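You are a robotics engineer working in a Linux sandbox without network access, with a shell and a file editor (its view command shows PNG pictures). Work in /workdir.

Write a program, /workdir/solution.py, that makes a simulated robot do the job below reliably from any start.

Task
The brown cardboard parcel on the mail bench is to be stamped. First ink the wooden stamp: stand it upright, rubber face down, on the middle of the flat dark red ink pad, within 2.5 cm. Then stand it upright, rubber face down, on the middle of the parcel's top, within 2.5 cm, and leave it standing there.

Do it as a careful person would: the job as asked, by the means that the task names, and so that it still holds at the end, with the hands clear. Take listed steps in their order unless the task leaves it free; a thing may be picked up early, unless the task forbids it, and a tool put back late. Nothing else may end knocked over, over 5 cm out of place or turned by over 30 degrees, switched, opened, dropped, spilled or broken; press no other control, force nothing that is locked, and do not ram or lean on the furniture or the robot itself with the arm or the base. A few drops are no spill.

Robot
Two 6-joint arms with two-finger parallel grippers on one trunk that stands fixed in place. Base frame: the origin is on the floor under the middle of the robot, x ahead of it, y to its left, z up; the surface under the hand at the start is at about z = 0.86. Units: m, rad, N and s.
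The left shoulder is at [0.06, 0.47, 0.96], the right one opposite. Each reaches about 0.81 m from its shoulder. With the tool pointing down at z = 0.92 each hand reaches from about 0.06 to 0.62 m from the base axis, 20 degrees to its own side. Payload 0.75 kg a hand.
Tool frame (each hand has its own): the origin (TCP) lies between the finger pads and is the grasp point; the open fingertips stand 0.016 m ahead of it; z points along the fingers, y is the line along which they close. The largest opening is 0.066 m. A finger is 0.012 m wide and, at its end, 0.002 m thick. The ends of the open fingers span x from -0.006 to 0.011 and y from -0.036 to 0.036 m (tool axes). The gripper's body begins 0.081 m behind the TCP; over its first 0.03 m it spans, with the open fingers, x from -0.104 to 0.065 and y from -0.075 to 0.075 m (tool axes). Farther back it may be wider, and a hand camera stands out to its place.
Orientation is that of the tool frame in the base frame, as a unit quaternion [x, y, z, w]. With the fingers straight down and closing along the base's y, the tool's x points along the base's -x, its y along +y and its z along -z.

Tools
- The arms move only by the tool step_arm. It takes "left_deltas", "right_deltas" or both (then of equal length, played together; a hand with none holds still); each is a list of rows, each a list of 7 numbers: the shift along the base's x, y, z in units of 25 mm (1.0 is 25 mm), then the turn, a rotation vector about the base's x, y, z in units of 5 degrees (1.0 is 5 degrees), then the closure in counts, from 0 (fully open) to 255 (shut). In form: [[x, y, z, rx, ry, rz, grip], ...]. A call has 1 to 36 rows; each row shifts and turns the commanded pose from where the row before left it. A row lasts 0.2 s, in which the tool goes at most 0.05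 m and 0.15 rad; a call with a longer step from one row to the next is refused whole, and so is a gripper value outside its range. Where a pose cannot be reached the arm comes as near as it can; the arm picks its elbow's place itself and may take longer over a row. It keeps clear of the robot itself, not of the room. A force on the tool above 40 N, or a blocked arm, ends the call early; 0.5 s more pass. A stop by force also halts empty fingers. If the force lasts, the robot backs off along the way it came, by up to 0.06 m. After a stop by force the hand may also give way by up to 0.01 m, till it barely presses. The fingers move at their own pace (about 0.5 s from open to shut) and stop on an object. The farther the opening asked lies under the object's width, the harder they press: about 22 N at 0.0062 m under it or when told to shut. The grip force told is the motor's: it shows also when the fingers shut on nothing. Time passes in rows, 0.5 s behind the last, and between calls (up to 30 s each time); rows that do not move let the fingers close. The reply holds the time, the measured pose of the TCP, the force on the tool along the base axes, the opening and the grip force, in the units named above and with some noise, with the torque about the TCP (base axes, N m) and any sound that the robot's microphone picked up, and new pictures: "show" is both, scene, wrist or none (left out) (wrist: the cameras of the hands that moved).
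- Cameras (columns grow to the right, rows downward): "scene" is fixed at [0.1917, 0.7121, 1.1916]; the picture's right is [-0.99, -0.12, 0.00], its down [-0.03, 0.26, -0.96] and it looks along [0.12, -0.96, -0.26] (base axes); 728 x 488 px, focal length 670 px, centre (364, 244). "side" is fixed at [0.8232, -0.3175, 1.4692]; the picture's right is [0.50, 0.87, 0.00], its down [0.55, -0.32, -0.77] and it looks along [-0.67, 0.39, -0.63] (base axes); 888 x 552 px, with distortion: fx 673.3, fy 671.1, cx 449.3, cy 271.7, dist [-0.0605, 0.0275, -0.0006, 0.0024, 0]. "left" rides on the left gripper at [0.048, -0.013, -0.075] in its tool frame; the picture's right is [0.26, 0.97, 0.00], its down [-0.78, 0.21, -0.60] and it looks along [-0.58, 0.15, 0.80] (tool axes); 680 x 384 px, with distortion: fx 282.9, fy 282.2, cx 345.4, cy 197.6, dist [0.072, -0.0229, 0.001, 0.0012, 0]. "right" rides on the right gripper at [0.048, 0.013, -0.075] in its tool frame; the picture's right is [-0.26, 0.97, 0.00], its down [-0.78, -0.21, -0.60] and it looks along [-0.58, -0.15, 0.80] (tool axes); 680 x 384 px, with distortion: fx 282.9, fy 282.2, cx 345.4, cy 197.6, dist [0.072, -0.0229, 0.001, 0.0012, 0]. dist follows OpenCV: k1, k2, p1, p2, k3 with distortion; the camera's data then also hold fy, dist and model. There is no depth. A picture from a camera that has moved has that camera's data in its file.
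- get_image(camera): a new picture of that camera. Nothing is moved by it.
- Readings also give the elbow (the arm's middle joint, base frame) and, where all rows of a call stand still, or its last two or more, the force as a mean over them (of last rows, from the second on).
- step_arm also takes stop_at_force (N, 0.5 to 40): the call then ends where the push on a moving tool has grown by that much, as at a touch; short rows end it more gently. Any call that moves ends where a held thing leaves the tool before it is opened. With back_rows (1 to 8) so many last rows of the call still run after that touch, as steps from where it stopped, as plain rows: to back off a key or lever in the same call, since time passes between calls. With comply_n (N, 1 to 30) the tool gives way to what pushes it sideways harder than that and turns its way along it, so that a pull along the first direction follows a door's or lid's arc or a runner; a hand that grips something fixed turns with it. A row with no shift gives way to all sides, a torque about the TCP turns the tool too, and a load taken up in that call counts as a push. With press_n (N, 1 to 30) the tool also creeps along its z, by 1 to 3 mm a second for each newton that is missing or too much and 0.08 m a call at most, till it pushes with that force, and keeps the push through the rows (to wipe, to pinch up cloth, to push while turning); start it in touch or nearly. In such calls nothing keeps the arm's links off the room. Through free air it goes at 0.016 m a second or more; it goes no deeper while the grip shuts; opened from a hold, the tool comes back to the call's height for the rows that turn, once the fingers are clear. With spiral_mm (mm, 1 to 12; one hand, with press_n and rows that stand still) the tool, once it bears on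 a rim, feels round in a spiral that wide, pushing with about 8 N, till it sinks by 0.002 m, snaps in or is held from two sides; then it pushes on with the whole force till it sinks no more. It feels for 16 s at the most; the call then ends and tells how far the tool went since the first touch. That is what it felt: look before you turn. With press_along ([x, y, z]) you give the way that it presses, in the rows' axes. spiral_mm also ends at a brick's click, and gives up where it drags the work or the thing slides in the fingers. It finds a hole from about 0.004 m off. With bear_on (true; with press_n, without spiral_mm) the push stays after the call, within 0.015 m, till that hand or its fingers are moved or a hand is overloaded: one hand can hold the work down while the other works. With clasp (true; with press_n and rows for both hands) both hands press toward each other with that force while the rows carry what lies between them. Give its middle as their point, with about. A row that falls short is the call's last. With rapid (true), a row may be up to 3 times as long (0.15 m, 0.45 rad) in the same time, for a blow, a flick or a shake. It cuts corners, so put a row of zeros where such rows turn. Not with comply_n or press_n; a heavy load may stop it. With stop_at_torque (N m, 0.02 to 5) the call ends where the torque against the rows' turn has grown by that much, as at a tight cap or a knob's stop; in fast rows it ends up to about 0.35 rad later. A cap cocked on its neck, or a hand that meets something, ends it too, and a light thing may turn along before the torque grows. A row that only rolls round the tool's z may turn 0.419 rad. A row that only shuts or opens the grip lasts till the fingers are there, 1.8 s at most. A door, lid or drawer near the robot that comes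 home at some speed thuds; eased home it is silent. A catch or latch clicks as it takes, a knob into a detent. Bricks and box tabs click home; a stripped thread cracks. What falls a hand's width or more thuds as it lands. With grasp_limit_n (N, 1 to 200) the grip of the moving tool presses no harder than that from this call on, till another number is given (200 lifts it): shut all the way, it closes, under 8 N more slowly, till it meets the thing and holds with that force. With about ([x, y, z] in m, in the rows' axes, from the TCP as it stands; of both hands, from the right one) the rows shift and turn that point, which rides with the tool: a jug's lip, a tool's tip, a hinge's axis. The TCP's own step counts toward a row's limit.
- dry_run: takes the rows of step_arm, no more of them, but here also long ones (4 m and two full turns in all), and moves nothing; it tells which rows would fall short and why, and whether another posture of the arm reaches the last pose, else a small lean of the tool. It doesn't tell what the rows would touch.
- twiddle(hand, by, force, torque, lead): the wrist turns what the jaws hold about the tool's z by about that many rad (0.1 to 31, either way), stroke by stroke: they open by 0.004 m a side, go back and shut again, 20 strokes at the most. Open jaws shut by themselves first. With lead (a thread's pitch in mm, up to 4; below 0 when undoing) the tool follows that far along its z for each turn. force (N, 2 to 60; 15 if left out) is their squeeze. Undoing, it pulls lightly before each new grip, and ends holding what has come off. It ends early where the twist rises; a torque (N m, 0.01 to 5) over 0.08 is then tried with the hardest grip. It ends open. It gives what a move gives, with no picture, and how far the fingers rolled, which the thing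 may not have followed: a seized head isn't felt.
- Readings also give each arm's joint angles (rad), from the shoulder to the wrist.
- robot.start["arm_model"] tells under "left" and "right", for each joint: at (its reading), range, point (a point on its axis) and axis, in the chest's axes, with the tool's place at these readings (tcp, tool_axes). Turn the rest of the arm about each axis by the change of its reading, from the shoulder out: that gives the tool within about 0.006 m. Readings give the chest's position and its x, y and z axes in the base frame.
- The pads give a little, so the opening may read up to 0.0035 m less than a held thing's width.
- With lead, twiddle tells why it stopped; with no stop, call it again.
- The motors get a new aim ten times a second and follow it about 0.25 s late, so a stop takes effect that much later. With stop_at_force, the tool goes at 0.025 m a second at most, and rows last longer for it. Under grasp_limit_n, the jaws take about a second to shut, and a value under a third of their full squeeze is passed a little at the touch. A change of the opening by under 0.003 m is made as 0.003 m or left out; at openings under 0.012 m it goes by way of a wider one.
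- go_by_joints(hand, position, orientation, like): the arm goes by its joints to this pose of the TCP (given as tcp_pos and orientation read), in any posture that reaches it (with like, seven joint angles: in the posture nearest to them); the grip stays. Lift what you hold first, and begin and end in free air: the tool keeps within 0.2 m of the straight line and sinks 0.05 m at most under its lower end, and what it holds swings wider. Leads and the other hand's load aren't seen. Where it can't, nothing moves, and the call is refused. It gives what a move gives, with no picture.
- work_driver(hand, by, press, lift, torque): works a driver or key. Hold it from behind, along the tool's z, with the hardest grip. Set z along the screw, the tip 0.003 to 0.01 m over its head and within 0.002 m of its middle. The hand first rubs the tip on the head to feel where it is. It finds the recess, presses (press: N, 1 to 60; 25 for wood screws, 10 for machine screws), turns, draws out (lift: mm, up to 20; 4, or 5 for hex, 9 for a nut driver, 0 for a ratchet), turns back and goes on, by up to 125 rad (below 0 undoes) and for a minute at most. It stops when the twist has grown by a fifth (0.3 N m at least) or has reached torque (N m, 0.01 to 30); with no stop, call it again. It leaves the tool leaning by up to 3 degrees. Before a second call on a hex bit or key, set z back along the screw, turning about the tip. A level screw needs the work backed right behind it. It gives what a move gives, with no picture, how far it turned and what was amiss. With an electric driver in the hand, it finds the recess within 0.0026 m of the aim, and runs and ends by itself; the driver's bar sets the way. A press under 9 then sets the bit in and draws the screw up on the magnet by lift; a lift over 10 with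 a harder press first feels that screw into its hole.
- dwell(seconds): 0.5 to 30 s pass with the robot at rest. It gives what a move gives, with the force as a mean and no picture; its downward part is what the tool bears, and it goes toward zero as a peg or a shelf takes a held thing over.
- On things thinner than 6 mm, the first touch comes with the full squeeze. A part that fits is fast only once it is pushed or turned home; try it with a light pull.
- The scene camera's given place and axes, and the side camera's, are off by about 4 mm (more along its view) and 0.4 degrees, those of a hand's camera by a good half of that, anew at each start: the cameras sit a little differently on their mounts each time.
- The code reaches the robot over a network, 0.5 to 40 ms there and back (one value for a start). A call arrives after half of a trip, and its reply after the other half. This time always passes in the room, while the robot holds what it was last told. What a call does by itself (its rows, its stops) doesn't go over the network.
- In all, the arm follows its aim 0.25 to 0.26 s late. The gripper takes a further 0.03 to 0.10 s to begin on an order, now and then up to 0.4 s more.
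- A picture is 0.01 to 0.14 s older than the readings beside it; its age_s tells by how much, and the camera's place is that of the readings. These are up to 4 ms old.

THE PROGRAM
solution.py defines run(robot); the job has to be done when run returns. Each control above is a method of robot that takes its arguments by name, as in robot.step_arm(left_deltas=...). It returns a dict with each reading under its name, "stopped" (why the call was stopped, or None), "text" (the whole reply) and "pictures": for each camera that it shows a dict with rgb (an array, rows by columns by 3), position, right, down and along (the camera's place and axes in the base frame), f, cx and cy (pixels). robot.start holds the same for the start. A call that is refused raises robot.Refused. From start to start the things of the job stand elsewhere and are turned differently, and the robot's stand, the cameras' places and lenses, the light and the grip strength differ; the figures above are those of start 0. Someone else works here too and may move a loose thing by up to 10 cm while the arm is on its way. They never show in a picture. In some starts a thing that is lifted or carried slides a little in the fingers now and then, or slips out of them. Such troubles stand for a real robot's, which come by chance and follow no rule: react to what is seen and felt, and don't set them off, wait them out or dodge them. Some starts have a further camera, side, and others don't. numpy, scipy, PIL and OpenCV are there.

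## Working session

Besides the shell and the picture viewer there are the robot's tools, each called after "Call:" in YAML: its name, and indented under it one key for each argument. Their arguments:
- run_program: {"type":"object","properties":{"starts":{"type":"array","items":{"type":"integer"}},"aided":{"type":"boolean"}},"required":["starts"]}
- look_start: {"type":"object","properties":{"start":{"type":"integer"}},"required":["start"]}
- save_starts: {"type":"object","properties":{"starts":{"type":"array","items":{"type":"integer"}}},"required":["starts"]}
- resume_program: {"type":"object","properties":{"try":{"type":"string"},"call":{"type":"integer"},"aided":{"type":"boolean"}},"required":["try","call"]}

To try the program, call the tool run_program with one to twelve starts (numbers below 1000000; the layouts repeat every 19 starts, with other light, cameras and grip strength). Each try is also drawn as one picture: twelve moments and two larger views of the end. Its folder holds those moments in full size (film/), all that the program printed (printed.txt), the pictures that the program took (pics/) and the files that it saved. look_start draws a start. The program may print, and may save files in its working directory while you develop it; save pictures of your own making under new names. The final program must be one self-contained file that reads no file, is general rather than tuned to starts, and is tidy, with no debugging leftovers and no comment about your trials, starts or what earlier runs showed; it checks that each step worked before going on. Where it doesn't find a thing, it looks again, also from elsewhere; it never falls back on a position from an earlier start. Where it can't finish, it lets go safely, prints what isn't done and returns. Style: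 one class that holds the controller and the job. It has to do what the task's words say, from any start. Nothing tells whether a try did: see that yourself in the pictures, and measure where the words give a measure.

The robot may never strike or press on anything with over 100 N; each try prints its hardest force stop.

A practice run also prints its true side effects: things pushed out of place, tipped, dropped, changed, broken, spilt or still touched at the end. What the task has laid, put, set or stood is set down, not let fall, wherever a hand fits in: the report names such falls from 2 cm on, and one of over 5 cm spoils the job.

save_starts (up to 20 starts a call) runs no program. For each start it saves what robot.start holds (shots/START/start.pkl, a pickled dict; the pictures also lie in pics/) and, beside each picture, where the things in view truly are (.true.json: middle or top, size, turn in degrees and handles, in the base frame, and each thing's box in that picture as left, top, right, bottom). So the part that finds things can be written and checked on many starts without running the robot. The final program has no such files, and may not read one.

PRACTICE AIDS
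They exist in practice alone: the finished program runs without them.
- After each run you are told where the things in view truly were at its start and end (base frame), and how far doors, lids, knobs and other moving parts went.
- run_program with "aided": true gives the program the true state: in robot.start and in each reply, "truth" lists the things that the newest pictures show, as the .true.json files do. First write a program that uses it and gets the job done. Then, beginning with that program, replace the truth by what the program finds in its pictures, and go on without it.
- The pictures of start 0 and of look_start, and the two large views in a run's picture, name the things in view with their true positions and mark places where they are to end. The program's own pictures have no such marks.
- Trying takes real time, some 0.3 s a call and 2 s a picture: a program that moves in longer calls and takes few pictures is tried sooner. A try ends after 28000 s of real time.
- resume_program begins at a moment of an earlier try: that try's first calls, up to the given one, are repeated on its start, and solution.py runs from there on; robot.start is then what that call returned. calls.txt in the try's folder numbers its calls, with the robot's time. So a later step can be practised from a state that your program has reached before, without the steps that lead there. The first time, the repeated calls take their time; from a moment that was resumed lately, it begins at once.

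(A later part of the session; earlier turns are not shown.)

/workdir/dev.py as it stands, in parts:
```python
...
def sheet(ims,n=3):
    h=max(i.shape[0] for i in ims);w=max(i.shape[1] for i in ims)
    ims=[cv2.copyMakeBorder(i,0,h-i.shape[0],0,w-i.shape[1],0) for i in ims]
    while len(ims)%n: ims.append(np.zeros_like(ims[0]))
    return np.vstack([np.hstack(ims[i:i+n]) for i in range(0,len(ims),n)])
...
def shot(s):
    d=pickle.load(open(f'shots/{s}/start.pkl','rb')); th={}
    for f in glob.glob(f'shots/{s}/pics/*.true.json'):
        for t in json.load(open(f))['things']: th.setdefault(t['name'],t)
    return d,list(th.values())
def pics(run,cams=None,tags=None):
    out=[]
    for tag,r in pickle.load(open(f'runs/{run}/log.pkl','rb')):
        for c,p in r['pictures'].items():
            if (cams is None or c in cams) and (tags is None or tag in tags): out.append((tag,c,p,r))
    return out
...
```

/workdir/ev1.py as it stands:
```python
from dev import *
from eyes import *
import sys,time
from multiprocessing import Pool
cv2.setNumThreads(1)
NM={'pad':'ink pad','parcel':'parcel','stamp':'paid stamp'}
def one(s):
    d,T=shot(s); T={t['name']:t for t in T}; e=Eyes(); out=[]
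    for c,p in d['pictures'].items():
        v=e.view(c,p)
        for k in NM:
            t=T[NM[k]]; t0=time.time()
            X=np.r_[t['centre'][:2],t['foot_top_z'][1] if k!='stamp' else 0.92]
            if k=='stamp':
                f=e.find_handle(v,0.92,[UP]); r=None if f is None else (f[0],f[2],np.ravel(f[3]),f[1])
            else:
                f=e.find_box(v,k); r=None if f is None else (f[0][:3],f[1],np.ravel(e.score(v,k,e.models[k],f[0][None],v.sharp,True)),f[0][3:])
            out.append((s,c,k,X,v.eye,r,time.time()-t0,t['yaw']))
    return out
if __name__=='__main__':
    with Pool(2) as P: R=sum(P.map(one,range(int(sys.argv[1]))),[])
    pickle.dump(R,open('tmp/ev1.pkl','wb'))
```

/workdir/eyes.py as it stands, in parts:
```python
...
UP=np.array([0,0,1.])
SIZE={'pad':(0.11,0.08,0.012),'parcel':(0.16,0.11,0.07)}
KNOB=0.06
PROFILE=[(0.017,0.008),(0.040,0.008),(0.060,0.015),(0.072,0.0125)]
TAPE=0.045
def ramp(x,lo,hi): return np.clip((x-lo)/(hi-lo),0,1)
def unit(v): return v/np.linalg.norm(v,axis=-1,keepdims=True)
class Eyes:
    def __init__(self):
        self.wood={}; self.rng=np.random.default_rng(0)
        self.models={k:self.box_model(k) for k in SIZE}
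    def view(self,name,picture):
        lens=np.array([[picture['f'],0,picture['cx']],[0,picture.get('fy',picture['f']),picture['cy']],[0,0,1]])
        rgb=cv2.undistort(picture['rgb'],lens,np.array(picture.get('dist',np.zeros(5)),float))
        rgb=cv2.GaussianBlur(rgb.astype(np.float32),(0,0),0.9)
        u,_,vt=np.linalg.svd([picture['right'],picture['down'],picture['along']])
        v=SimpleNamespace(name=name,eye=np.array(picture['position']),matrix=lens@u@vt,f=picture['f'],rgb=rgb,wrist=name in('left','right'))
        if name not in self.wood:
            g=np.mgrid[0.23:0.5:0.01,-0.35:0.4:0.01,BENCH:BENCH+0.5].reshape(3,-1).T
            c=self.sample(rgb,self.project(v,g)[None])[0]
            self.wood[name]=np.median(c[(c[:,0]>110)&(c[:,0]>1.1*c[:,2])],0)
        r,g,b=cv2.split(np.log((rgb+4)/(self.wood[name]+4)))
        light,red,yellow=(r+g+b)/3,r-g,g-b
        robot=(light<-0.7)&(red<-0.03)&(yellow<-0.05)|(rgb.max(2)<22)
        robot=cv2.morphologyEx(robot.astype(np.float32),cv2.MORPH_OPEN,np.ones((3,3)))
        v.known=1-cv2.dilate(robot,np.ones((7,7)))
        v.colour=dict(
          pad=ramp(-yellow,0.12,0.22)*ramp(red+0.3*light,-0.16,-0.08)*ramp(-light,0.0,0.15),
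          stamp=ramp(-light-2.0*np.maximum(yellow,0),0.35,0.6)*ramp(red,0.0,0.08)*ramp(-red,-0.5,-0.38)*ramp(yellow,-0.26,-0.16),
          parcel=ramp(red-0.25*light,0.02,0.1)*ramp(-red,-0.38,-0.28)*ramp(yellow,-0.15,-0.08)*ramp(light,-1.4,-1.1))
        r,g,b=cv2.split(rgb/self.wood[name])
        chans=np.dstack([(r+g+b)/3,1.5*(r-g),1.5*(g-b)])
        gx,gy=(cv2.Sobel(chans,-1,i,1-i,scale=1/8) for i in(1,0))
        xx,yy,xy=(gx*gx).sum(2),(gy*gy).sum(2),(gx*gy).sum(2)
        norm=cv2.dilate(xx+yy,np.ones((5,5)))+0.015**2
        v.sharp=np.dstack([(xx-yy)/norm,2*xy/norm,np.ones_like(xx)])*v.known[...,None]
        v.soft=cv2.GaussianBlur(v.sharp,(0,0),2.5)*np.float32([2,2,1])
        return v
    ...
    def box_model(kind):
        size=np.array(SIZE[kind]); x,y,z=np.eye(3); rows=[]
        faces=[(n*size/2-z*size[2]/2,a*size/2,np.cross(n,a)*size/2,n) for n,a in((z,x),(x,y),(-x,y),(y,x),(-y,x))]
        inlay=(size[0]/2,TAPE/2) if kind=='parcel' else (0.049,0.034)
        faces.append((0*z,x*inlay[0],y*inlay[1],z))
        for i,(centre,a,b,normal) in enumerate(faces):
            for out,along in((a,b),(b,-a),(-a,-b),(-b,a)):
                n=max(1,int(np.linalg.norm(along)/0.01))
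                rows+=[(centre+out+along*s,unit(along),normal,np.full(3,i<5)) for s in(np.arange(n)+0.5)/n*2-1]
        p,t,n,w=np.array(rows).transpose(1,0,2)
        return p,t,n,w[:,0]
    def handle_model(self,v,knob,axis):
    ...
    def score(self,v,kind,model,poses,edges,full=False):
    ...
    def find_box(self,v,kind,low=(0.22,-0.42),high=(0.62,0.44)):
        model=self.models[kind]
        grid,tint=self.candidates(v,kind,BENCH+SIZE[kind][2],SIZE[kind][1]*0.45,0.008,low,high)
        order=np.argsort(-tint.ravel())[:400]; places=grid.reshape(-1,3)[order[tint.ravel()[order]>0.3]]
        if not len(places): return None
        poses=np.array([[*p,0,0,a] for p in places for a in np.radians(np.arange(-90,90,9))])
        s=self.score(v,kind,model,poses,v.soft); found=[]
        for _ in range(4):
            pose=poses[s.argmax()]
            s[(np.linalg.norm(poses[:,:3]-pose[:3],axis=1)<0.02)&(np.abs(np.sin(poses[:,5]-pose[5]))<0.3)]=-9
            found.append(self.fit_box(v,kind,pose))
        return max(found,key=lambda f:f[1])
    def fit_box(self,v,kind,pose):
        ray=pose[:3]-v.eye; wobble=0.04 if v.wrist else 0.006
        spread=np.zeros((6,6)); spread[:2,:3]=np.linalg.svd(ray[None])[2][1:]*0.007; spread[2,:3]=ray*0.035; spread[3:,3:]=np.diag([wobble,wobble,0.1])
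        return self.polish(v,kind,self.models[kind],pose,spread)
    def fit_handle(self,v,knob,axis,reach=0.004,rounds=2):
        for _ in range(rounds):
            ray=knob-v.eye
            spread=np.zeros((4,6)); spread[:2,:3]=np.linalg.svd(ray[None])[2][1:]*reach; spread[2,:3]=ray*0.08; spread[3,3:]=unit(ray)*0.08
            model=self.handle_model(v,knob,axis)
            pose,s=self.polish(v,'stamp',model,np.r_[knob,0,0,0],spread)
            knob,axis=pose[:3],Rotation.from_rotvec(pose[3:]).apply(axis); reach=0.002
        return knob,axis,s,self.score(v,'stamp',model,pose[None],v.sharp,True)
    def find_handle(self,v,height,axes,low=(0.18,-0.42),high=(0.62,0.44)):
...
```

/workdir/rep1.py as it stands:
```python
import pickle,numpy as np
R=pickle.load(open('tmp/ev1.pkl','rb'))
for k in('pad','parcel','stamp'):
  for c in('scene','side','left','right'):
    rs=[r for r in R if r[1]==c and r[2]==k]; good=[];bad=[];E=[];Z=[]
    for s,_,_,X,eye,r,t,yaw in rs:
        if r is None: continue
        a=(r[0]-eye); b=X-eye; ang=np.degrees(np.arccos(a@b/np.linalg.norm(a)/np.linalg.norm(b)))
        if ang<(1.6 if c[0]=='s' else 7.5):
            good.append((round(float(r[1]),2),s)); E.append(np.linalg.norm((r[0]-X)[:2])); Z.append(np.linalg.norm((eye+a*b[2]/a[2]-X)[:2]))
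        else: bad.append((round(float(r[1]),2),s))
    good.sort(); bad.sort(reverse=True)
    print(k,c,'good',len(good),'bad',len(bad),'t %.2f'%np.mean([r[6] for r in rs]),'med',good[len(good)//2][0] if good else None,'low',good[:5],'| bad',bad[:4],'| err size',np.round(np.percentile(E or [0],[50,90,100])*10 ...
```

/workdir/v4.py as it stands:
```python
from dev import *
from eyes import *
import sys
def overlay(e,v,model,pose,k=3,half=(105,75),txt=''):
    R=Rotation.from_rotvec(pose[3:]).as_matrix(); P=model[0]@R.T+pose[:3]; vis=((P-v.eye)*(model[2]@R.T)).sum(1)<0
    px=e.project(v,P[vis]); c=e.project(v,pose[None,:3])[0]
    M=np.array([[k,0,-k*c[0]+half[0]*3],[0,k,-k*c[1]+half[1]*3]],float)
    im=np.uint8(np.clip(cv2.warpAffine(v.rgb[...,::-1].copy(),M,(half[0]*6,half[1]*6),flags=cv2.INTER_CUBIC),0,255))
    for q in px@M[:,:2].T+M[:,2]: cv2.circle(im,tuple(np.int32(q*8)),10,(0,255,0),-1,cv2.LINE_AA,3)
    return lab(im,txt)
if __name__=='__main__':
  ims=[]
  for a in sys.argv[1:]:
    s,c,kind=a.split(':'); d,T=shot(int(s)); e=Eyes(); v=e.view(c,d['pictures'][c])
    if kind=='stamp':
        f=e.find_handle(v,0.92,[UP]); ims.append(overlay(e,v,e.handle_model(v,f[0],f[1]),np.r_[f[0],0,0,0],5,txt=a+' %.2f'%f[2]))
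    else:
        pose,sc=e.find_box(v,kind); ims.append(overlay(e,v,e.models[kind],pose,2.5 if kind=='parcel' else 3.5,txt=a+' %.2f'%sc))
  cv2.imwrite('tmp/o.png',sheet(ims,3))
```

View /workdir/tmp/o.png

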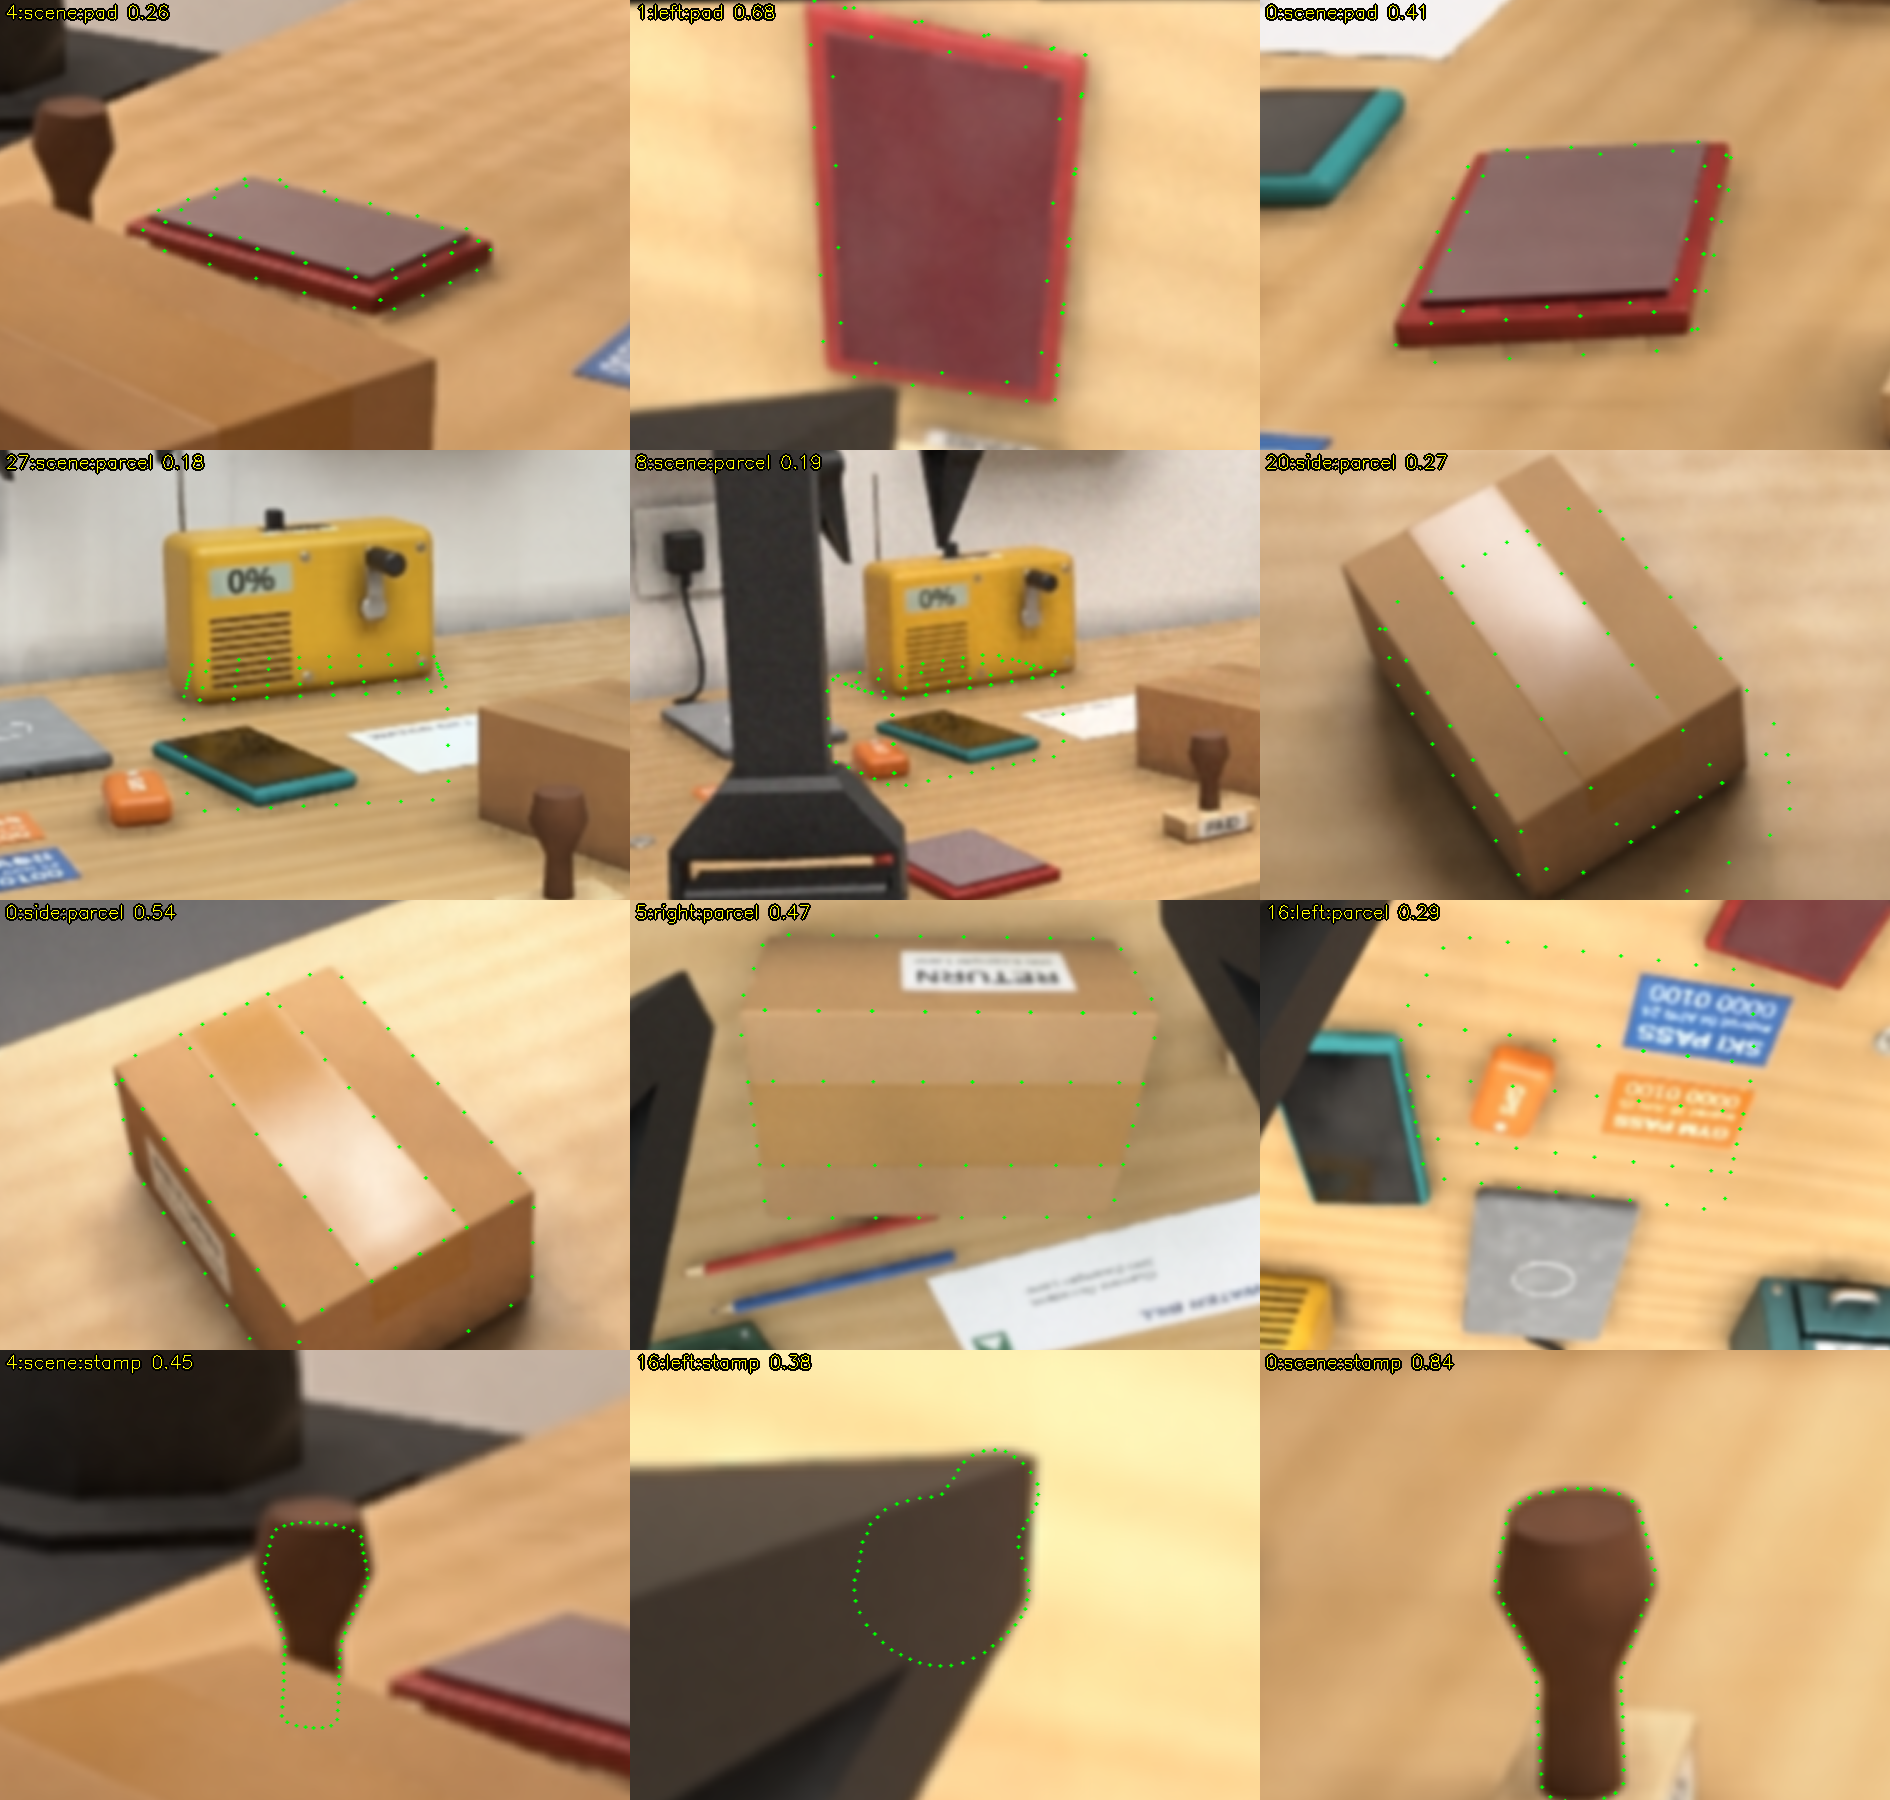

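```bash
cd /workdir && cat > st2.py <<'E'
from dev import *
from eyes import *
# finger colours and knob colours in wrist cameras
fing=[];
for s in range(80):
    d,T=shot(s); e=Eyes()
    for c in('left','right'):
        v=e.view(c,d['pictures'][c]); w=e.wood[c]
        r,g,b=cv2.split(np.log((v.rgb+4)/(w+4))); F=np.dstack([(r+g+b)/3,r-g,g-b])
        if s==0: globals()[c]=[]
        globals()[c].append((F,w))
for c in('left','right'):
    m=np.mean([F[...,0]<-0.7 for F,w in globals()[c]],0)>0.97; m[:20]=m[-20:]=0; m[:,:25]=m[:,-25:]=0
    m=cv2.erode(np.uint8(m),np.ones((5,5)))>0
    rows=[(s,*np.round(w),*np.round(np.percentile(F[m][:,0],[50,99.5]),2),*np.round(np.percentile(F[m][:,1],[50,99.5]),2),*np.round(np.percentile(F[m][:,2],[50,99.5]),2)) for s,(F,w) in enumerate(globals()[c])]
    rows.sort(key=lambda r:-r[7])
    print(c); 
    for r in rows[:6]+rows[40:42]+rows[-2:]: print('  ',[round(float(x),2) for x in r])
K=[]
for run in('008_start0','008_start3','008_start18','008_start12','007_start0','007_start3'):
    e=Eyes()
    for tag,c,p,r in pics(run,['left','right'],['start','at']):
        v=e.view(c,p)
        if tag=='start': continue
        r_,g,b=cv2.split(np.log((v.rgb+4)/(e.wood[c]+4))); F=np.dstack([(r_+g+b)/3,r_-g,g-b])
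        m=np.zeros(F.shape[:2],bool); m[150:200,335:360]=1; m&=F[...,0]<-0.5
        print(run,c,np.round(e.wood[c]),np.round(np.percentile(F[m],[2,50,98],axis=0).T.astype(float),2).tolist())
E
OMP_NUM_THREADS=1 python st2.py
```

```text
left
   [15.0, 254.0, 233.0, 165.0, -1.42, -1.0, 0.05, 0.11, -0.21, -0.11]
   [56.0, 226.0, 183.0, 133.0, -1.42, -0.2, -0.11, 0.1, -0.24, 0.05]
   [16.0, 255.0, 224.0, 159.0, -1.36, -0.96, -0.02, 0.07, -0.21, -0.14]
   [47.0, 238.0, 197.0, 141.0, -1.33, -0.34, -0.09, 0.04, -0.23, 0.25]
   [67.0, 250.0, 202.0, 141.0, -1.43, -0.94, -0.04, 0.04, -0.2, -0.08]
   [50.0, 224.0, 181.0, 124.0, -1.47, -0.81, -0.08, 0.03, -0.23, -0.13]
   [41.0, 176.0, 143.0, 98.0, -1.39, -1.13, -0.11, -0.03, -0.25, -0.17]
   [48.0, 220.0, 181.0, 128.0, -1.4, -0.95, -0.11, -0.03, -0.23, -0.12]
   [42.0, 192.0, 161.0, 112.0, -1.41, -0.96, -0.15, -0.07, -0.26, -0.14]
   [77.0, 213.0, 178.0, 121.0, -1.4, -0.88, -0.13, -0.07, -0.26, -0.18]
right
   [34.0, 212.0, 168.0, 115.0, -1.4, 0.04, -0.1, 0.03, -0.23, 0.01]
   [16.0, 252.0, 214.0, 151.0, -1.39, -1.07, -0.09, 0.01, -0.23, -0.14]
   [61.0, 203.0, 169.0, 114.0, -1.43, -1.04, -0.07, 0.0, -0.23, -0.13]
   [38.0, 221.0, 175.0, 122.0, -1.4, -0.78, -0.13, -0.01, -0.23, -0.03]
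   [41.0, 177.0, 142.0, 99.0, -1.36, -0.58, -0.12, -0.01, -0.27, -0.16]
   [67.0, 234.0, 181.0, 120.0, -1.4, -1.04, -0.09, -0.01, -0.24, -0.15]
   [28.0, 206.0, 159.0, 103.0, -1.43, -0.83, -0.11, -0.04, -0.25, -0.17]
   [29.0, 174.0, 145.0, 102.0, -1.4, -1.02, -0.13, -0.04, -0.27, -0.17]
   [42.0, 231.0, 194.0, 138.0, -1.64, -1.24, -0.15, -0.07, -0.26, -0.17]
   [77.0, 192.0, 158.0, 105.0, -1.41, -0.89, -0.13, -0.07, -0.25, -0.18]
008_start0 left [244. 202. 143.] [[-1.08, -1.0, -0.86], [0.16, 0.22, 0.24], [-0.09, 0.06, 0.1]]
008_start0 right [223. 176. 118.] [[-1.53, -1.38, -0.78], [0.11, 0.26, 0.29], [0.05, 0.12, 0.23]]
008_start3 left [211. 168. 114.] [[-1.17, -1.01, -0.93], [0.02, 0.21, 0.24], [-0.2, 0.06, 0.11]]
008_start3 right [211. 163. 107.] [[-1.45, -1.17, -1.07], [0.18, 0.24, 0.28], [0.03, 0.09, 0.15]]
008_start18 left [214. 174. 113.] [[-1.22, -1.16, -1.05], [0.1, 0.18, 0.22], [-0.13, 0.05, 0.12]]
008_start18 left [214. 174. 113.] [[-1.23, -1.16, -0.88], [0.15, 0.21, 0.23], [-0.06, 0.01, 0.13]]
008_start12 left [192. 160. 114.] [[-0.98, -0.92, -0.86], [0.14, 0.22, 0.24], [-0.09, 0.08, 0.13]]
008_start12 left [192. 160. 114.] [[-1.2, -0.85, -0.51], [-0.09, -0.02, 0.07], [-0.24, -0.18, -0.12]]
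007_start0 left [244. 202. 143.] [[-1.11, -1.03, -0.95], [0.16, 0.21, 0.24], [-0.08, 0.05, 0.1]]
007_start0 right [223. 176. 118.] [[-1.58, -1.46, -0.7], [0.1, 0.26, 0.31], [0.05, 0.12, 0.27]]
007_start3 left [211. 168. 114.] [[-1.38, -1.25, -1.12], [0.18, 0.22, 0.27], [0.03, 0.09, 0.16]]
007_start3 right [211. 163. 107.] [[-1.3, -1.04, -0.95], [0.16, 0.23, 0.26], [0.02, 0.09, 0.13]]
007_start3 right [211. 163. 107.] [[-1.34, -1.1, -0.98], [0.17, 0.24, 0.27], [0.01, 0.09, 0.15]]
```

```bash
cd /workdir && python - <<'E'
s=open('eyes.py').read()
s=s.replace("""        robot=(light<-0.7)&(red<-0.03)&(yellow<-0.05)|(rgb.max(2)<22)
        robot=cv2.morphologyEx(robot.astype(np.float32),cv2.MORPH_OPEN,np.ones((3,3)))
""","""        if v.wrist and name not in self.fingers:
            dark=cv2.morphologyEx(np.uint8((light<-0.7)&(red<0.12)&(yellow<-0.02)|(rgb.max(2)<22)),cv2.MORPH_OPEN,np.ones((3,3)))
            labels=cv2.connectedComponents(dark)[1]
            self.fingers[name]=labels==np.bincount(labels.ravel())[1:].argmax()+1
        robot=(light<-0.7)&(red<(-0.1 if v.wrist else -0.03))&(yellow<-0.05)|(rgb.max(2)<22)|self.fingers.get(name,False)
        robot=cv2.morphologyEx(robot.astype(np.float32),cv2.MORPH_OPEN,np.ones((3,3)))
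""").replace("self.wood={};","self.wood={}; self.fingers={};")
s=s.replace("*ramp(yellow,-0.15,-0.08)*ramp(light,-1.4,-1.1))","*ramp(yellow,-0.15,-0.08)*ramp(-yellow,-0.55,-0.4)*ramp(light,-1.4,-1.1))")
s=s.replace("""        size=np.array(SIZE[kind]); x,y,z=np.eye(3); rows=[]
        faces=[(n*size/2-z*size[2]/2,a*size/2,np.cross(n,a)*size/2,n) for n,a in((z,x),(x,y),(-x,y),(y,x),(-y,x))]
        inlay=(size[0]/2,TAPE/2) if kind=='parcel' else (0.049,0.034)
        faces.append((0*z,x*inlay[0],y*inlay[1],z))
""","""        size,inlay=map(np.array,SHAPE[kind]); x,y,z=np.eye(3); rows=[]
        faces=[(n*size/2+z*(size[2]/2-inlay[2]),a*size/2,np.cross(n,a)*size/2,n) for n,a in((z,x),(x,y),(-x,y),(y,x),(-y,x))]
        faces.append((0*z,x*inlay[0]/2,y*inlay[1]/2,z))
""").replace("TAPE=0.045","SHAPE={'pad':[[0.11,0.08,0.008],[0.098,0.068,0.012]],'parcel':[[0.16,0.11,0.07],[0.16,0.045,0.07]]}")
s=s.replace("n=max(1,int(np.linalg.norm(along)/0.01))","n=max(1,round(2*np.linalg.norm(along)/size[0]*9))")
s=s.replace("""        order=np.argsort(-tint.ravel())[:400]; places=grid.reshape(-1,3)[order[tint.ravel()[order]>0.3]]
        if not len(places): return None
        poses=np.array([[*p,0,0,a] for p in places for a in np.radians(np.arange(-90,90,9))])
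        s=self.score(v,kind,model,poses,v.soft); found=[]
""","""        places=grid[tint>0.2]
        if not len(places): return None
        poses=np.array([[*p,0,0,a] for p in places for a in np.radians(np.arange(-90,90,10))])
        sparse=[m[::3] for m in model]
        s=np.concatenate([self.score(v,kind,sparse,p,v.soft) for p in np.array_split(poses,len(poses)//2000+1)])
        poses=poses[np.argsort(-s)[:1500]]
        s=self.score(v,kind,model,poses,v.soft); found=[]
""")
open('eyes.py','w').write(s)
E
cat > cal.py <<'E'
from dev import *
import eyes
from eyes import *
from multiprocessing import Pool
cv2.setNumThreads(1)
V=[]
for s in range(0,19):
    d,T=shot(s); e=Eyes(); T={t['name']:t for t in T}
    for c in('scene','side','left'):
        v=e.view(c,d['pictures'][c]); V.append((v,e.find_box(v,'pad')[0],e.find_box(v,'parcel')[0] if c!='left' else None,e.find_handle(v,0.92,[UP]) if c!='left' else None,T))
def ev(a):
    kind,shape=a; eyes.SHAPE[kind]=shape; e=Eyes(); S=[];D=[]
    for v,pad,par,st,T in V:
        p=pad if kind=='pad' else par
        if p is None: continue
        t=T['ink pad' if kind=='pad' else kind]; X=np.r_[t['centre'][:2],t['foot_top_z'][1]]
        p=p.copy(); p[:3]=v.eye+unit(p[:3]-v.eye)*np.linalg.norm(X-v.eye)
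        q,s=e.fit_box(v,kind,p); S.append(s); D.append(np.linalg.norm(q[:3]-v.eye)/np.linalg.norm(X-v.eye))
    return kind,shape,round(float(np.mean(S)),3),np.round(np.percentile(D,[10,50,90]),3)
J=[('pad',[[0.11,0.08,h],[0.11-2*m,0.08-2*m,0.012]]) for h in(0.007,0.008,0.009,0.01) for m in(0.004,0.005,0.006)]+[('parcel',[[0.16,0.11,0.07],[0.16,w,0.07]]) for w in(0.042,0.044,0.046,0.048)]
with Pool(2) as P:
    for r in P.map(ev,J): print(r)
E
OMP_NUM_THREADS=1 python cal.py
```

```text
('pad', [[0.11, 0.08, 0.007], [0.10200000000000001, 0.07200000000000001, 0.012]], 0.478, array([1.001, 1.015, 1.03 ]))
('pad', [[0.11, 0.08, 0.007], [0.1, 0.07, 0.012]], 0.499, array([1.005, 1.015, 1.037]))
('pad', [[0.11, 0.08, 0.007], [0.098, 0.068, 0.012]], 0.505, array([1.001, 1.01 , 1.029]))
('pad', [[0.11, 0.08, 0.008], [0.10200000000000001, 0.07200000000000001, 0.012]], 0.472, array([1.006, 1.017, 1.029]))
('pad', [[0.11, 0.08, 0.008], [0.1, 0.07, 0.012]], 0.497, array([1.008, 1.016, 1.035]))
('pad', [[0.11, 0.08, 0.008], [0.098, 0.068, 0.012]], 0.504, array([1.004, 1.012, 1.028]))
('pad', [[0.11, 0.08, 0.009], [0.10200000000000001, 0.07200000000000001, 0.012]], 0.465, array([1.01 , 1.021, 1.05 ]))
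('pad', [[0.11, 0.08, 0.009], [0.1, 0.07, 0.012]], 0.484, array([1.011, 1.019, 1.035]))
('pad', [[0.11, 0.08, 0.009], [0.098, 0.068, 0.012]], 0.49, array([1.006, 1.016, 1.03 ]))
('pad', [[0.11, 0.08, 0.01], [0.10200000000000001, 0.07200000000000001, 0.012]], 0.456, array([1.014, 1.027, 1.071]))
('pad', [[0.11, 0.08, 0.01], [0.1, 0.07, 0.012]], 0.478, array([1.013, 1.026, 1.074]))
('pad', [[0.11, 0.08, 0.01], [0.098, 0.068, 0.012]], 0.474, array([1.008, 1.022, 1.047]))
('parcel', [[0.16, 0.11, 0.07], [0.16, 0.042, 0.07]], 0.485, array([1.001, 1.008, 1.015]))
('parcel', [[0.16, 0.11, 0.07], [0.16, 0.044, 0.07]], 0.508, array([1.001, 1.007, 1.015]))
('parcel', [[0.16, 0.11, 0.07], [0.16, 0.046, 0.07]], 0.516, array([1.002, 1.009, 1.015]))
('parcel', [[0.16, 0.11, 0.07], [0.16, 0.048, 0.07]], 0.504, array([1.002, 1.009, 1.017]))
```

```bash
cd /workdir && sed -i 's/\[0.16,0.045,0.07\]/[0.16,0.0455,0.07]/' eyes.py && cat > cal2.py <<'E'
from dev import *
import eyes
from eyes import *
from multiprocessing import Pool
cv2.setNumThreads(1)
V=[]
for run in('008_start0','008_start3','008_start18','008_start12','007_start3'):
    e=Eyes()
    for tag,c,p,r in pics(run,['left','right'],['start','near','at']):
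        v=e.view(c,p)
        if tag=='start': continue
        t=[t for t in r['truth'] if t['name']=='paid stamp'][0]; X=np.array(t['centre'])+[0,0,0.024]
        k,a,s,_=e.fit_handle(v,X,UP,0.01,3)
        if s>0.4: V.append((v,k,a,X,0))
        print(run,tag,c,round(s,2),np.round((k-X)*1000),np.round(np.degrees(np.arccos(a[2]))))
for s in range(0,12):
    d,T=shot(s); e=Eyes(); T={t['name']:t for t in T}
    for c in('scene','side'):
        v=e.view(c,d['pictures'][c]); k,a,sc,_=e.find_handle(v,0.92,[UP])
        if sc>0.6: V.append((v,k,a,np.array(T['paid stamp']['centre'])+[0,0,0.024],1))
def ev(q):
    eyes.PROFILE[:]=[(q[0],q[1]),(q[2],q[1]),(q[3],q[4]),(0.072,q[5])]; e=Eyes(); S=[[],[]];D=[[],[]]
    for v,k,a,X,i in V:
        k,a,s,_=e.fit_handle(v,k,a,0.002,1); S[i].append(s); D[i].append(np.linalg.norm(k-v.eye)/np.linalg.norm(X-v.eye))
    return np.mean(S[0]),np.mean(S[1]),np.median(D[0]),np.median(D[1])
q=np.array([0.017,0.008,0.040,0.060,0.015,0.0125]); st=np.array([0.0012,0.0004,0.0012,0.001,0.0004,0.0004])
with Pool(2) as P:
  for it in range(4):
    for i in range(6):
        Q=[q+st*np.eye(6)[i]*k for k in(-1,0,1,0)]; R=P.map(ev,Q)
        sc=[R[0][0],(R[1][0]+R[3][0])/2,R[2][0]]; j=int(np.argmax(sc)); q=Q[j]
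    print(np.round(q*1000,2),np.round(R[j],3)); st*=0.7
E
OMP_NUM_THREADS=1 python cal2.py
```

```text
008_start0 near left 0.73 [ 1. -1. -4.] 2.0
008_start0 at left 0.62 [-0. -2. -3.] 2.0
008_start0 near right 0.67 [-2. 10.  7.] 0.0
008_start0 at right 0.67 [-2. 10.  5.] 0.0
008_start3 near left 0.72 [ 6.  2. -6.] 3.0
008_start3 at left 0.57 [ 6.  1. -6.] 3.0
008_start3 near right 0.71 [ 1.  4. -1.] 3.0
008_start3 at right 0.57 [ 0.  3. -0.] 3.0
008_start18 near left 0.75 [ 1.  2. -2.] 2.0
008_start18 at left 0.65 [ 2.  3. -1.] 2.0
008_start18 near left 0.67 [ 5.  7. -3.] 4.0
008_start18 at left 0.53 [ 6.  7. -2.] 4.0
008_start12 near left 0.71 [ 5. -0. -4.] 5.0
008_start12 at left 0.7 [ 3. -3. -3.] 5.0
008_start12 near left 0.19 [ 2. -0. 20.] 3.0
008_start12 at left 0.11 [12. 14. 17.] 2.0
007_start3 near left 0.71 [ 6.  1. -6.] 3.0
007_start3 at left 0.54 [ 8.  0. -7.] 3.0
007_start3 near right 0.69 [ 0.  4. -2.] 3.0
007_start3 at right 0.56 [ 3.  6. -5.] 2.0
007_start3 near right 0.67 [ 0.  5. -2.] 3.0
007_start3 at right 0.61 [ 4.  8. -6.] 3.0
[15.8  7.6 38.8 59.  15.  12.1] [0.741 0.788 1.036 1.043]
[15.8   7.32 39.64 58.3  15.   12.1 ] [0.767 0.792 1.029 1.037]
[16.39  7.32 39.64 57.81 15.   12.1 ] [0.776 0.796 1.024 1.031]
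[15.98  7.32 39.64 57.81 15.   12.1 ] [0.776 0.795 1.028 1.035]
```

```bash
cd /workdir && python - <<'E'
s=open('eyes.py').read()
s=s.replace("KNOB=0.06\n","KNOB=0.058\n").replace("PROFILE=[(0.017,0.008),(0.040,0.008),(0.060,0.015),(0.072,0.0125)]","PROFILE=[(0.018,0.0071),(0.0406,0.0071),(0.058,0.0145),(0.072,0.0117)]")
s=s.replace("*ramp(red,0.0,0.08)*ramp(-red,-0.5,-0.38)*ramp(yellow,-0.26,-0.16)","*ramp(red+0.07*v.wrist,-0.02,0.06)*ramp(-red,-0.5,-0.38)*ramp(yellow,-0.28,-0.2)")
open('eyes.py','w').write(s)
E
cat > v5.py <<'E'
from v4 import *
ims=[]
for run,tags in(('008_start12',['pre','near','at']),('008_start18',['pre','near','at'])):
    e=Eyes()
    for tag,c,p,r in pics(run,['left','right'],['start']): e.view(c,p)
    for tag,c,p,r in pics(run,['left','right'],tags)[-3:]:
        v=e.view(c,p)
        t=[t for t in r['truth'] if t['name']=='paid stamp'][0]; X=np.array(t['centre'])+[0,0,0.022]
        k,a,s,f=e.fit_handle(v,X,UP,0.012,3)
        ims.append(overlay(e,v,e.handle_model(v,k,a),np.r_[k,0,0,0],1.5,txt=f'{tag} {s:.2f} {np.round((k-X)*1000)} {np.round(np.ravel(f),2)}'))
    for tag,c,p,r in pics(run,['left','right'],tags)[-3:]:
        v=e.view(c,p); m=np.dstack([v.colour['stamp']*255,v.colour['stamp']*255,(1-v.known)*128]); ims.append(np.uint8(m)[:,25:655])
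cv2.imwrite('tmp/o.png',sheet(ims,3))
E
OMP_NUM_THREADS=1 python v5.py; sed -i 's/0\.92/0.918/g' ev1.py v4.py;  OMP_NUM_THREADS=1 python ev1.py 80 && python rep1.py
```

```text
pad scene good 79 bad 0 t 0.18 med 0.49 low [(0.25, 6), (0.25, 36), (0.31, 44), (0.36, 4), (0.38, 10)] | bad [] | err size [ 11. 104. 154.] plane [ 8. 22. 46.]
pad side good 80 bad 0 t 0.18 med 0.47 low [(0.34, 34), (0.39, 74), (0.4, 42), (0.4, 71), (0.41, 20)] | bad [] | err size [ 9. 17. 53.] plane [ 4.  8. 13.]
pad left good 78 bad 0 t 0.18 med 0.56 low [(0.28, 65), (0.33, 75), (0.35, 12), (0.37, 37), (0.38, 31)] | bad [] | err size [15. 23. 42.] plane [16. 25. 42.]
pad right good 52 bad 0 t 0.11 med 0.25 low [(-0.03, 51), (0.03, 35), (0.05, 78), (0.09, 54), (0.1, 71)] | bad [] | err size [20. 55. 66.] plane [22. 50. 66.]
parcel scene good 80 bad 0 t 0.35 med 0.5 low [(0.31, 16), (0.33, 30), (0.4, 35), (0.4, 40), (0.4, 63)] | bad [] | err size [ 9. 14. 22.] plane [10. 25. 44.]
parcel side good 80 bad 0 t 0.37 med 0.53 low [(0.34, 54), (0.36, 50), (0.42, 56), (0.43, 34), (0.43, 75)] | bad [] | err size [ 6.  9. 12.] plane [ 4.  8. 11.]
parcel left good 23 bad 57 t 0.27 med 0.21 low [(0.11, 25), (0.12, 47), (0.15, 14), (0.16, 6), (0.18, 3)] | bad [(0.23, 16), (0.22, 48), (0.21, 76), (0.21, 15)] | err size [18. 33. 48.] plane [25. 34. 46.]
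parcel right good 78 bad 2 t 0.27 med 0.45 low [(0.29, 40), (0.34, 30), (0.34, 49), (0.36, 11), (0.37, 71)] | bad [(0.19, 61), (0.14, 42)] | err size [10. 18. 27.] plane [13. 19. 29.]
stamp scene good 79 bad 1 t 0.11 med 0.82 low [(0.44, 66), (0.45, 4), (0.47, 34), (0.51, 6), (0.54, 75)] | bad [(0.5, 60)] | err size [  7.  19. 123.] plane [10. 22. 36.]
stamp side good 80 bad 0 t 0.11 med 0.82 low [(0.6, 27), (0.62, 70), (0.65, 20), (0.65, 51), (0.67, 30)] | bad [] | err size [ 5. 10. 25.] plane [ 4.  7. 10.]
stamp left good 42 bad 26 t 0.06 med 0.72 low [(0.18, 73), (0.29, 35), (0.42, 16), (0.52, 10), (0.53, 59)] | bad [(0.34, 72), (0.34, 22), (0.32, 79), (0.3, 60)] | err size [14. 20. 26.] plane [14. 20. 26.]
stamp right good 38 bad 36 t 0.06 med 0.68 low [(0.24, 21), (0.28, 13), (0.28, 32), (0.29, 51), (0.32, 70)] | bad [(0.37, 53), (0.33, 72), (0.31, 75), (0.31, 34)] | err size [11. 24. 92.] plane [11. 25. 47.]
```

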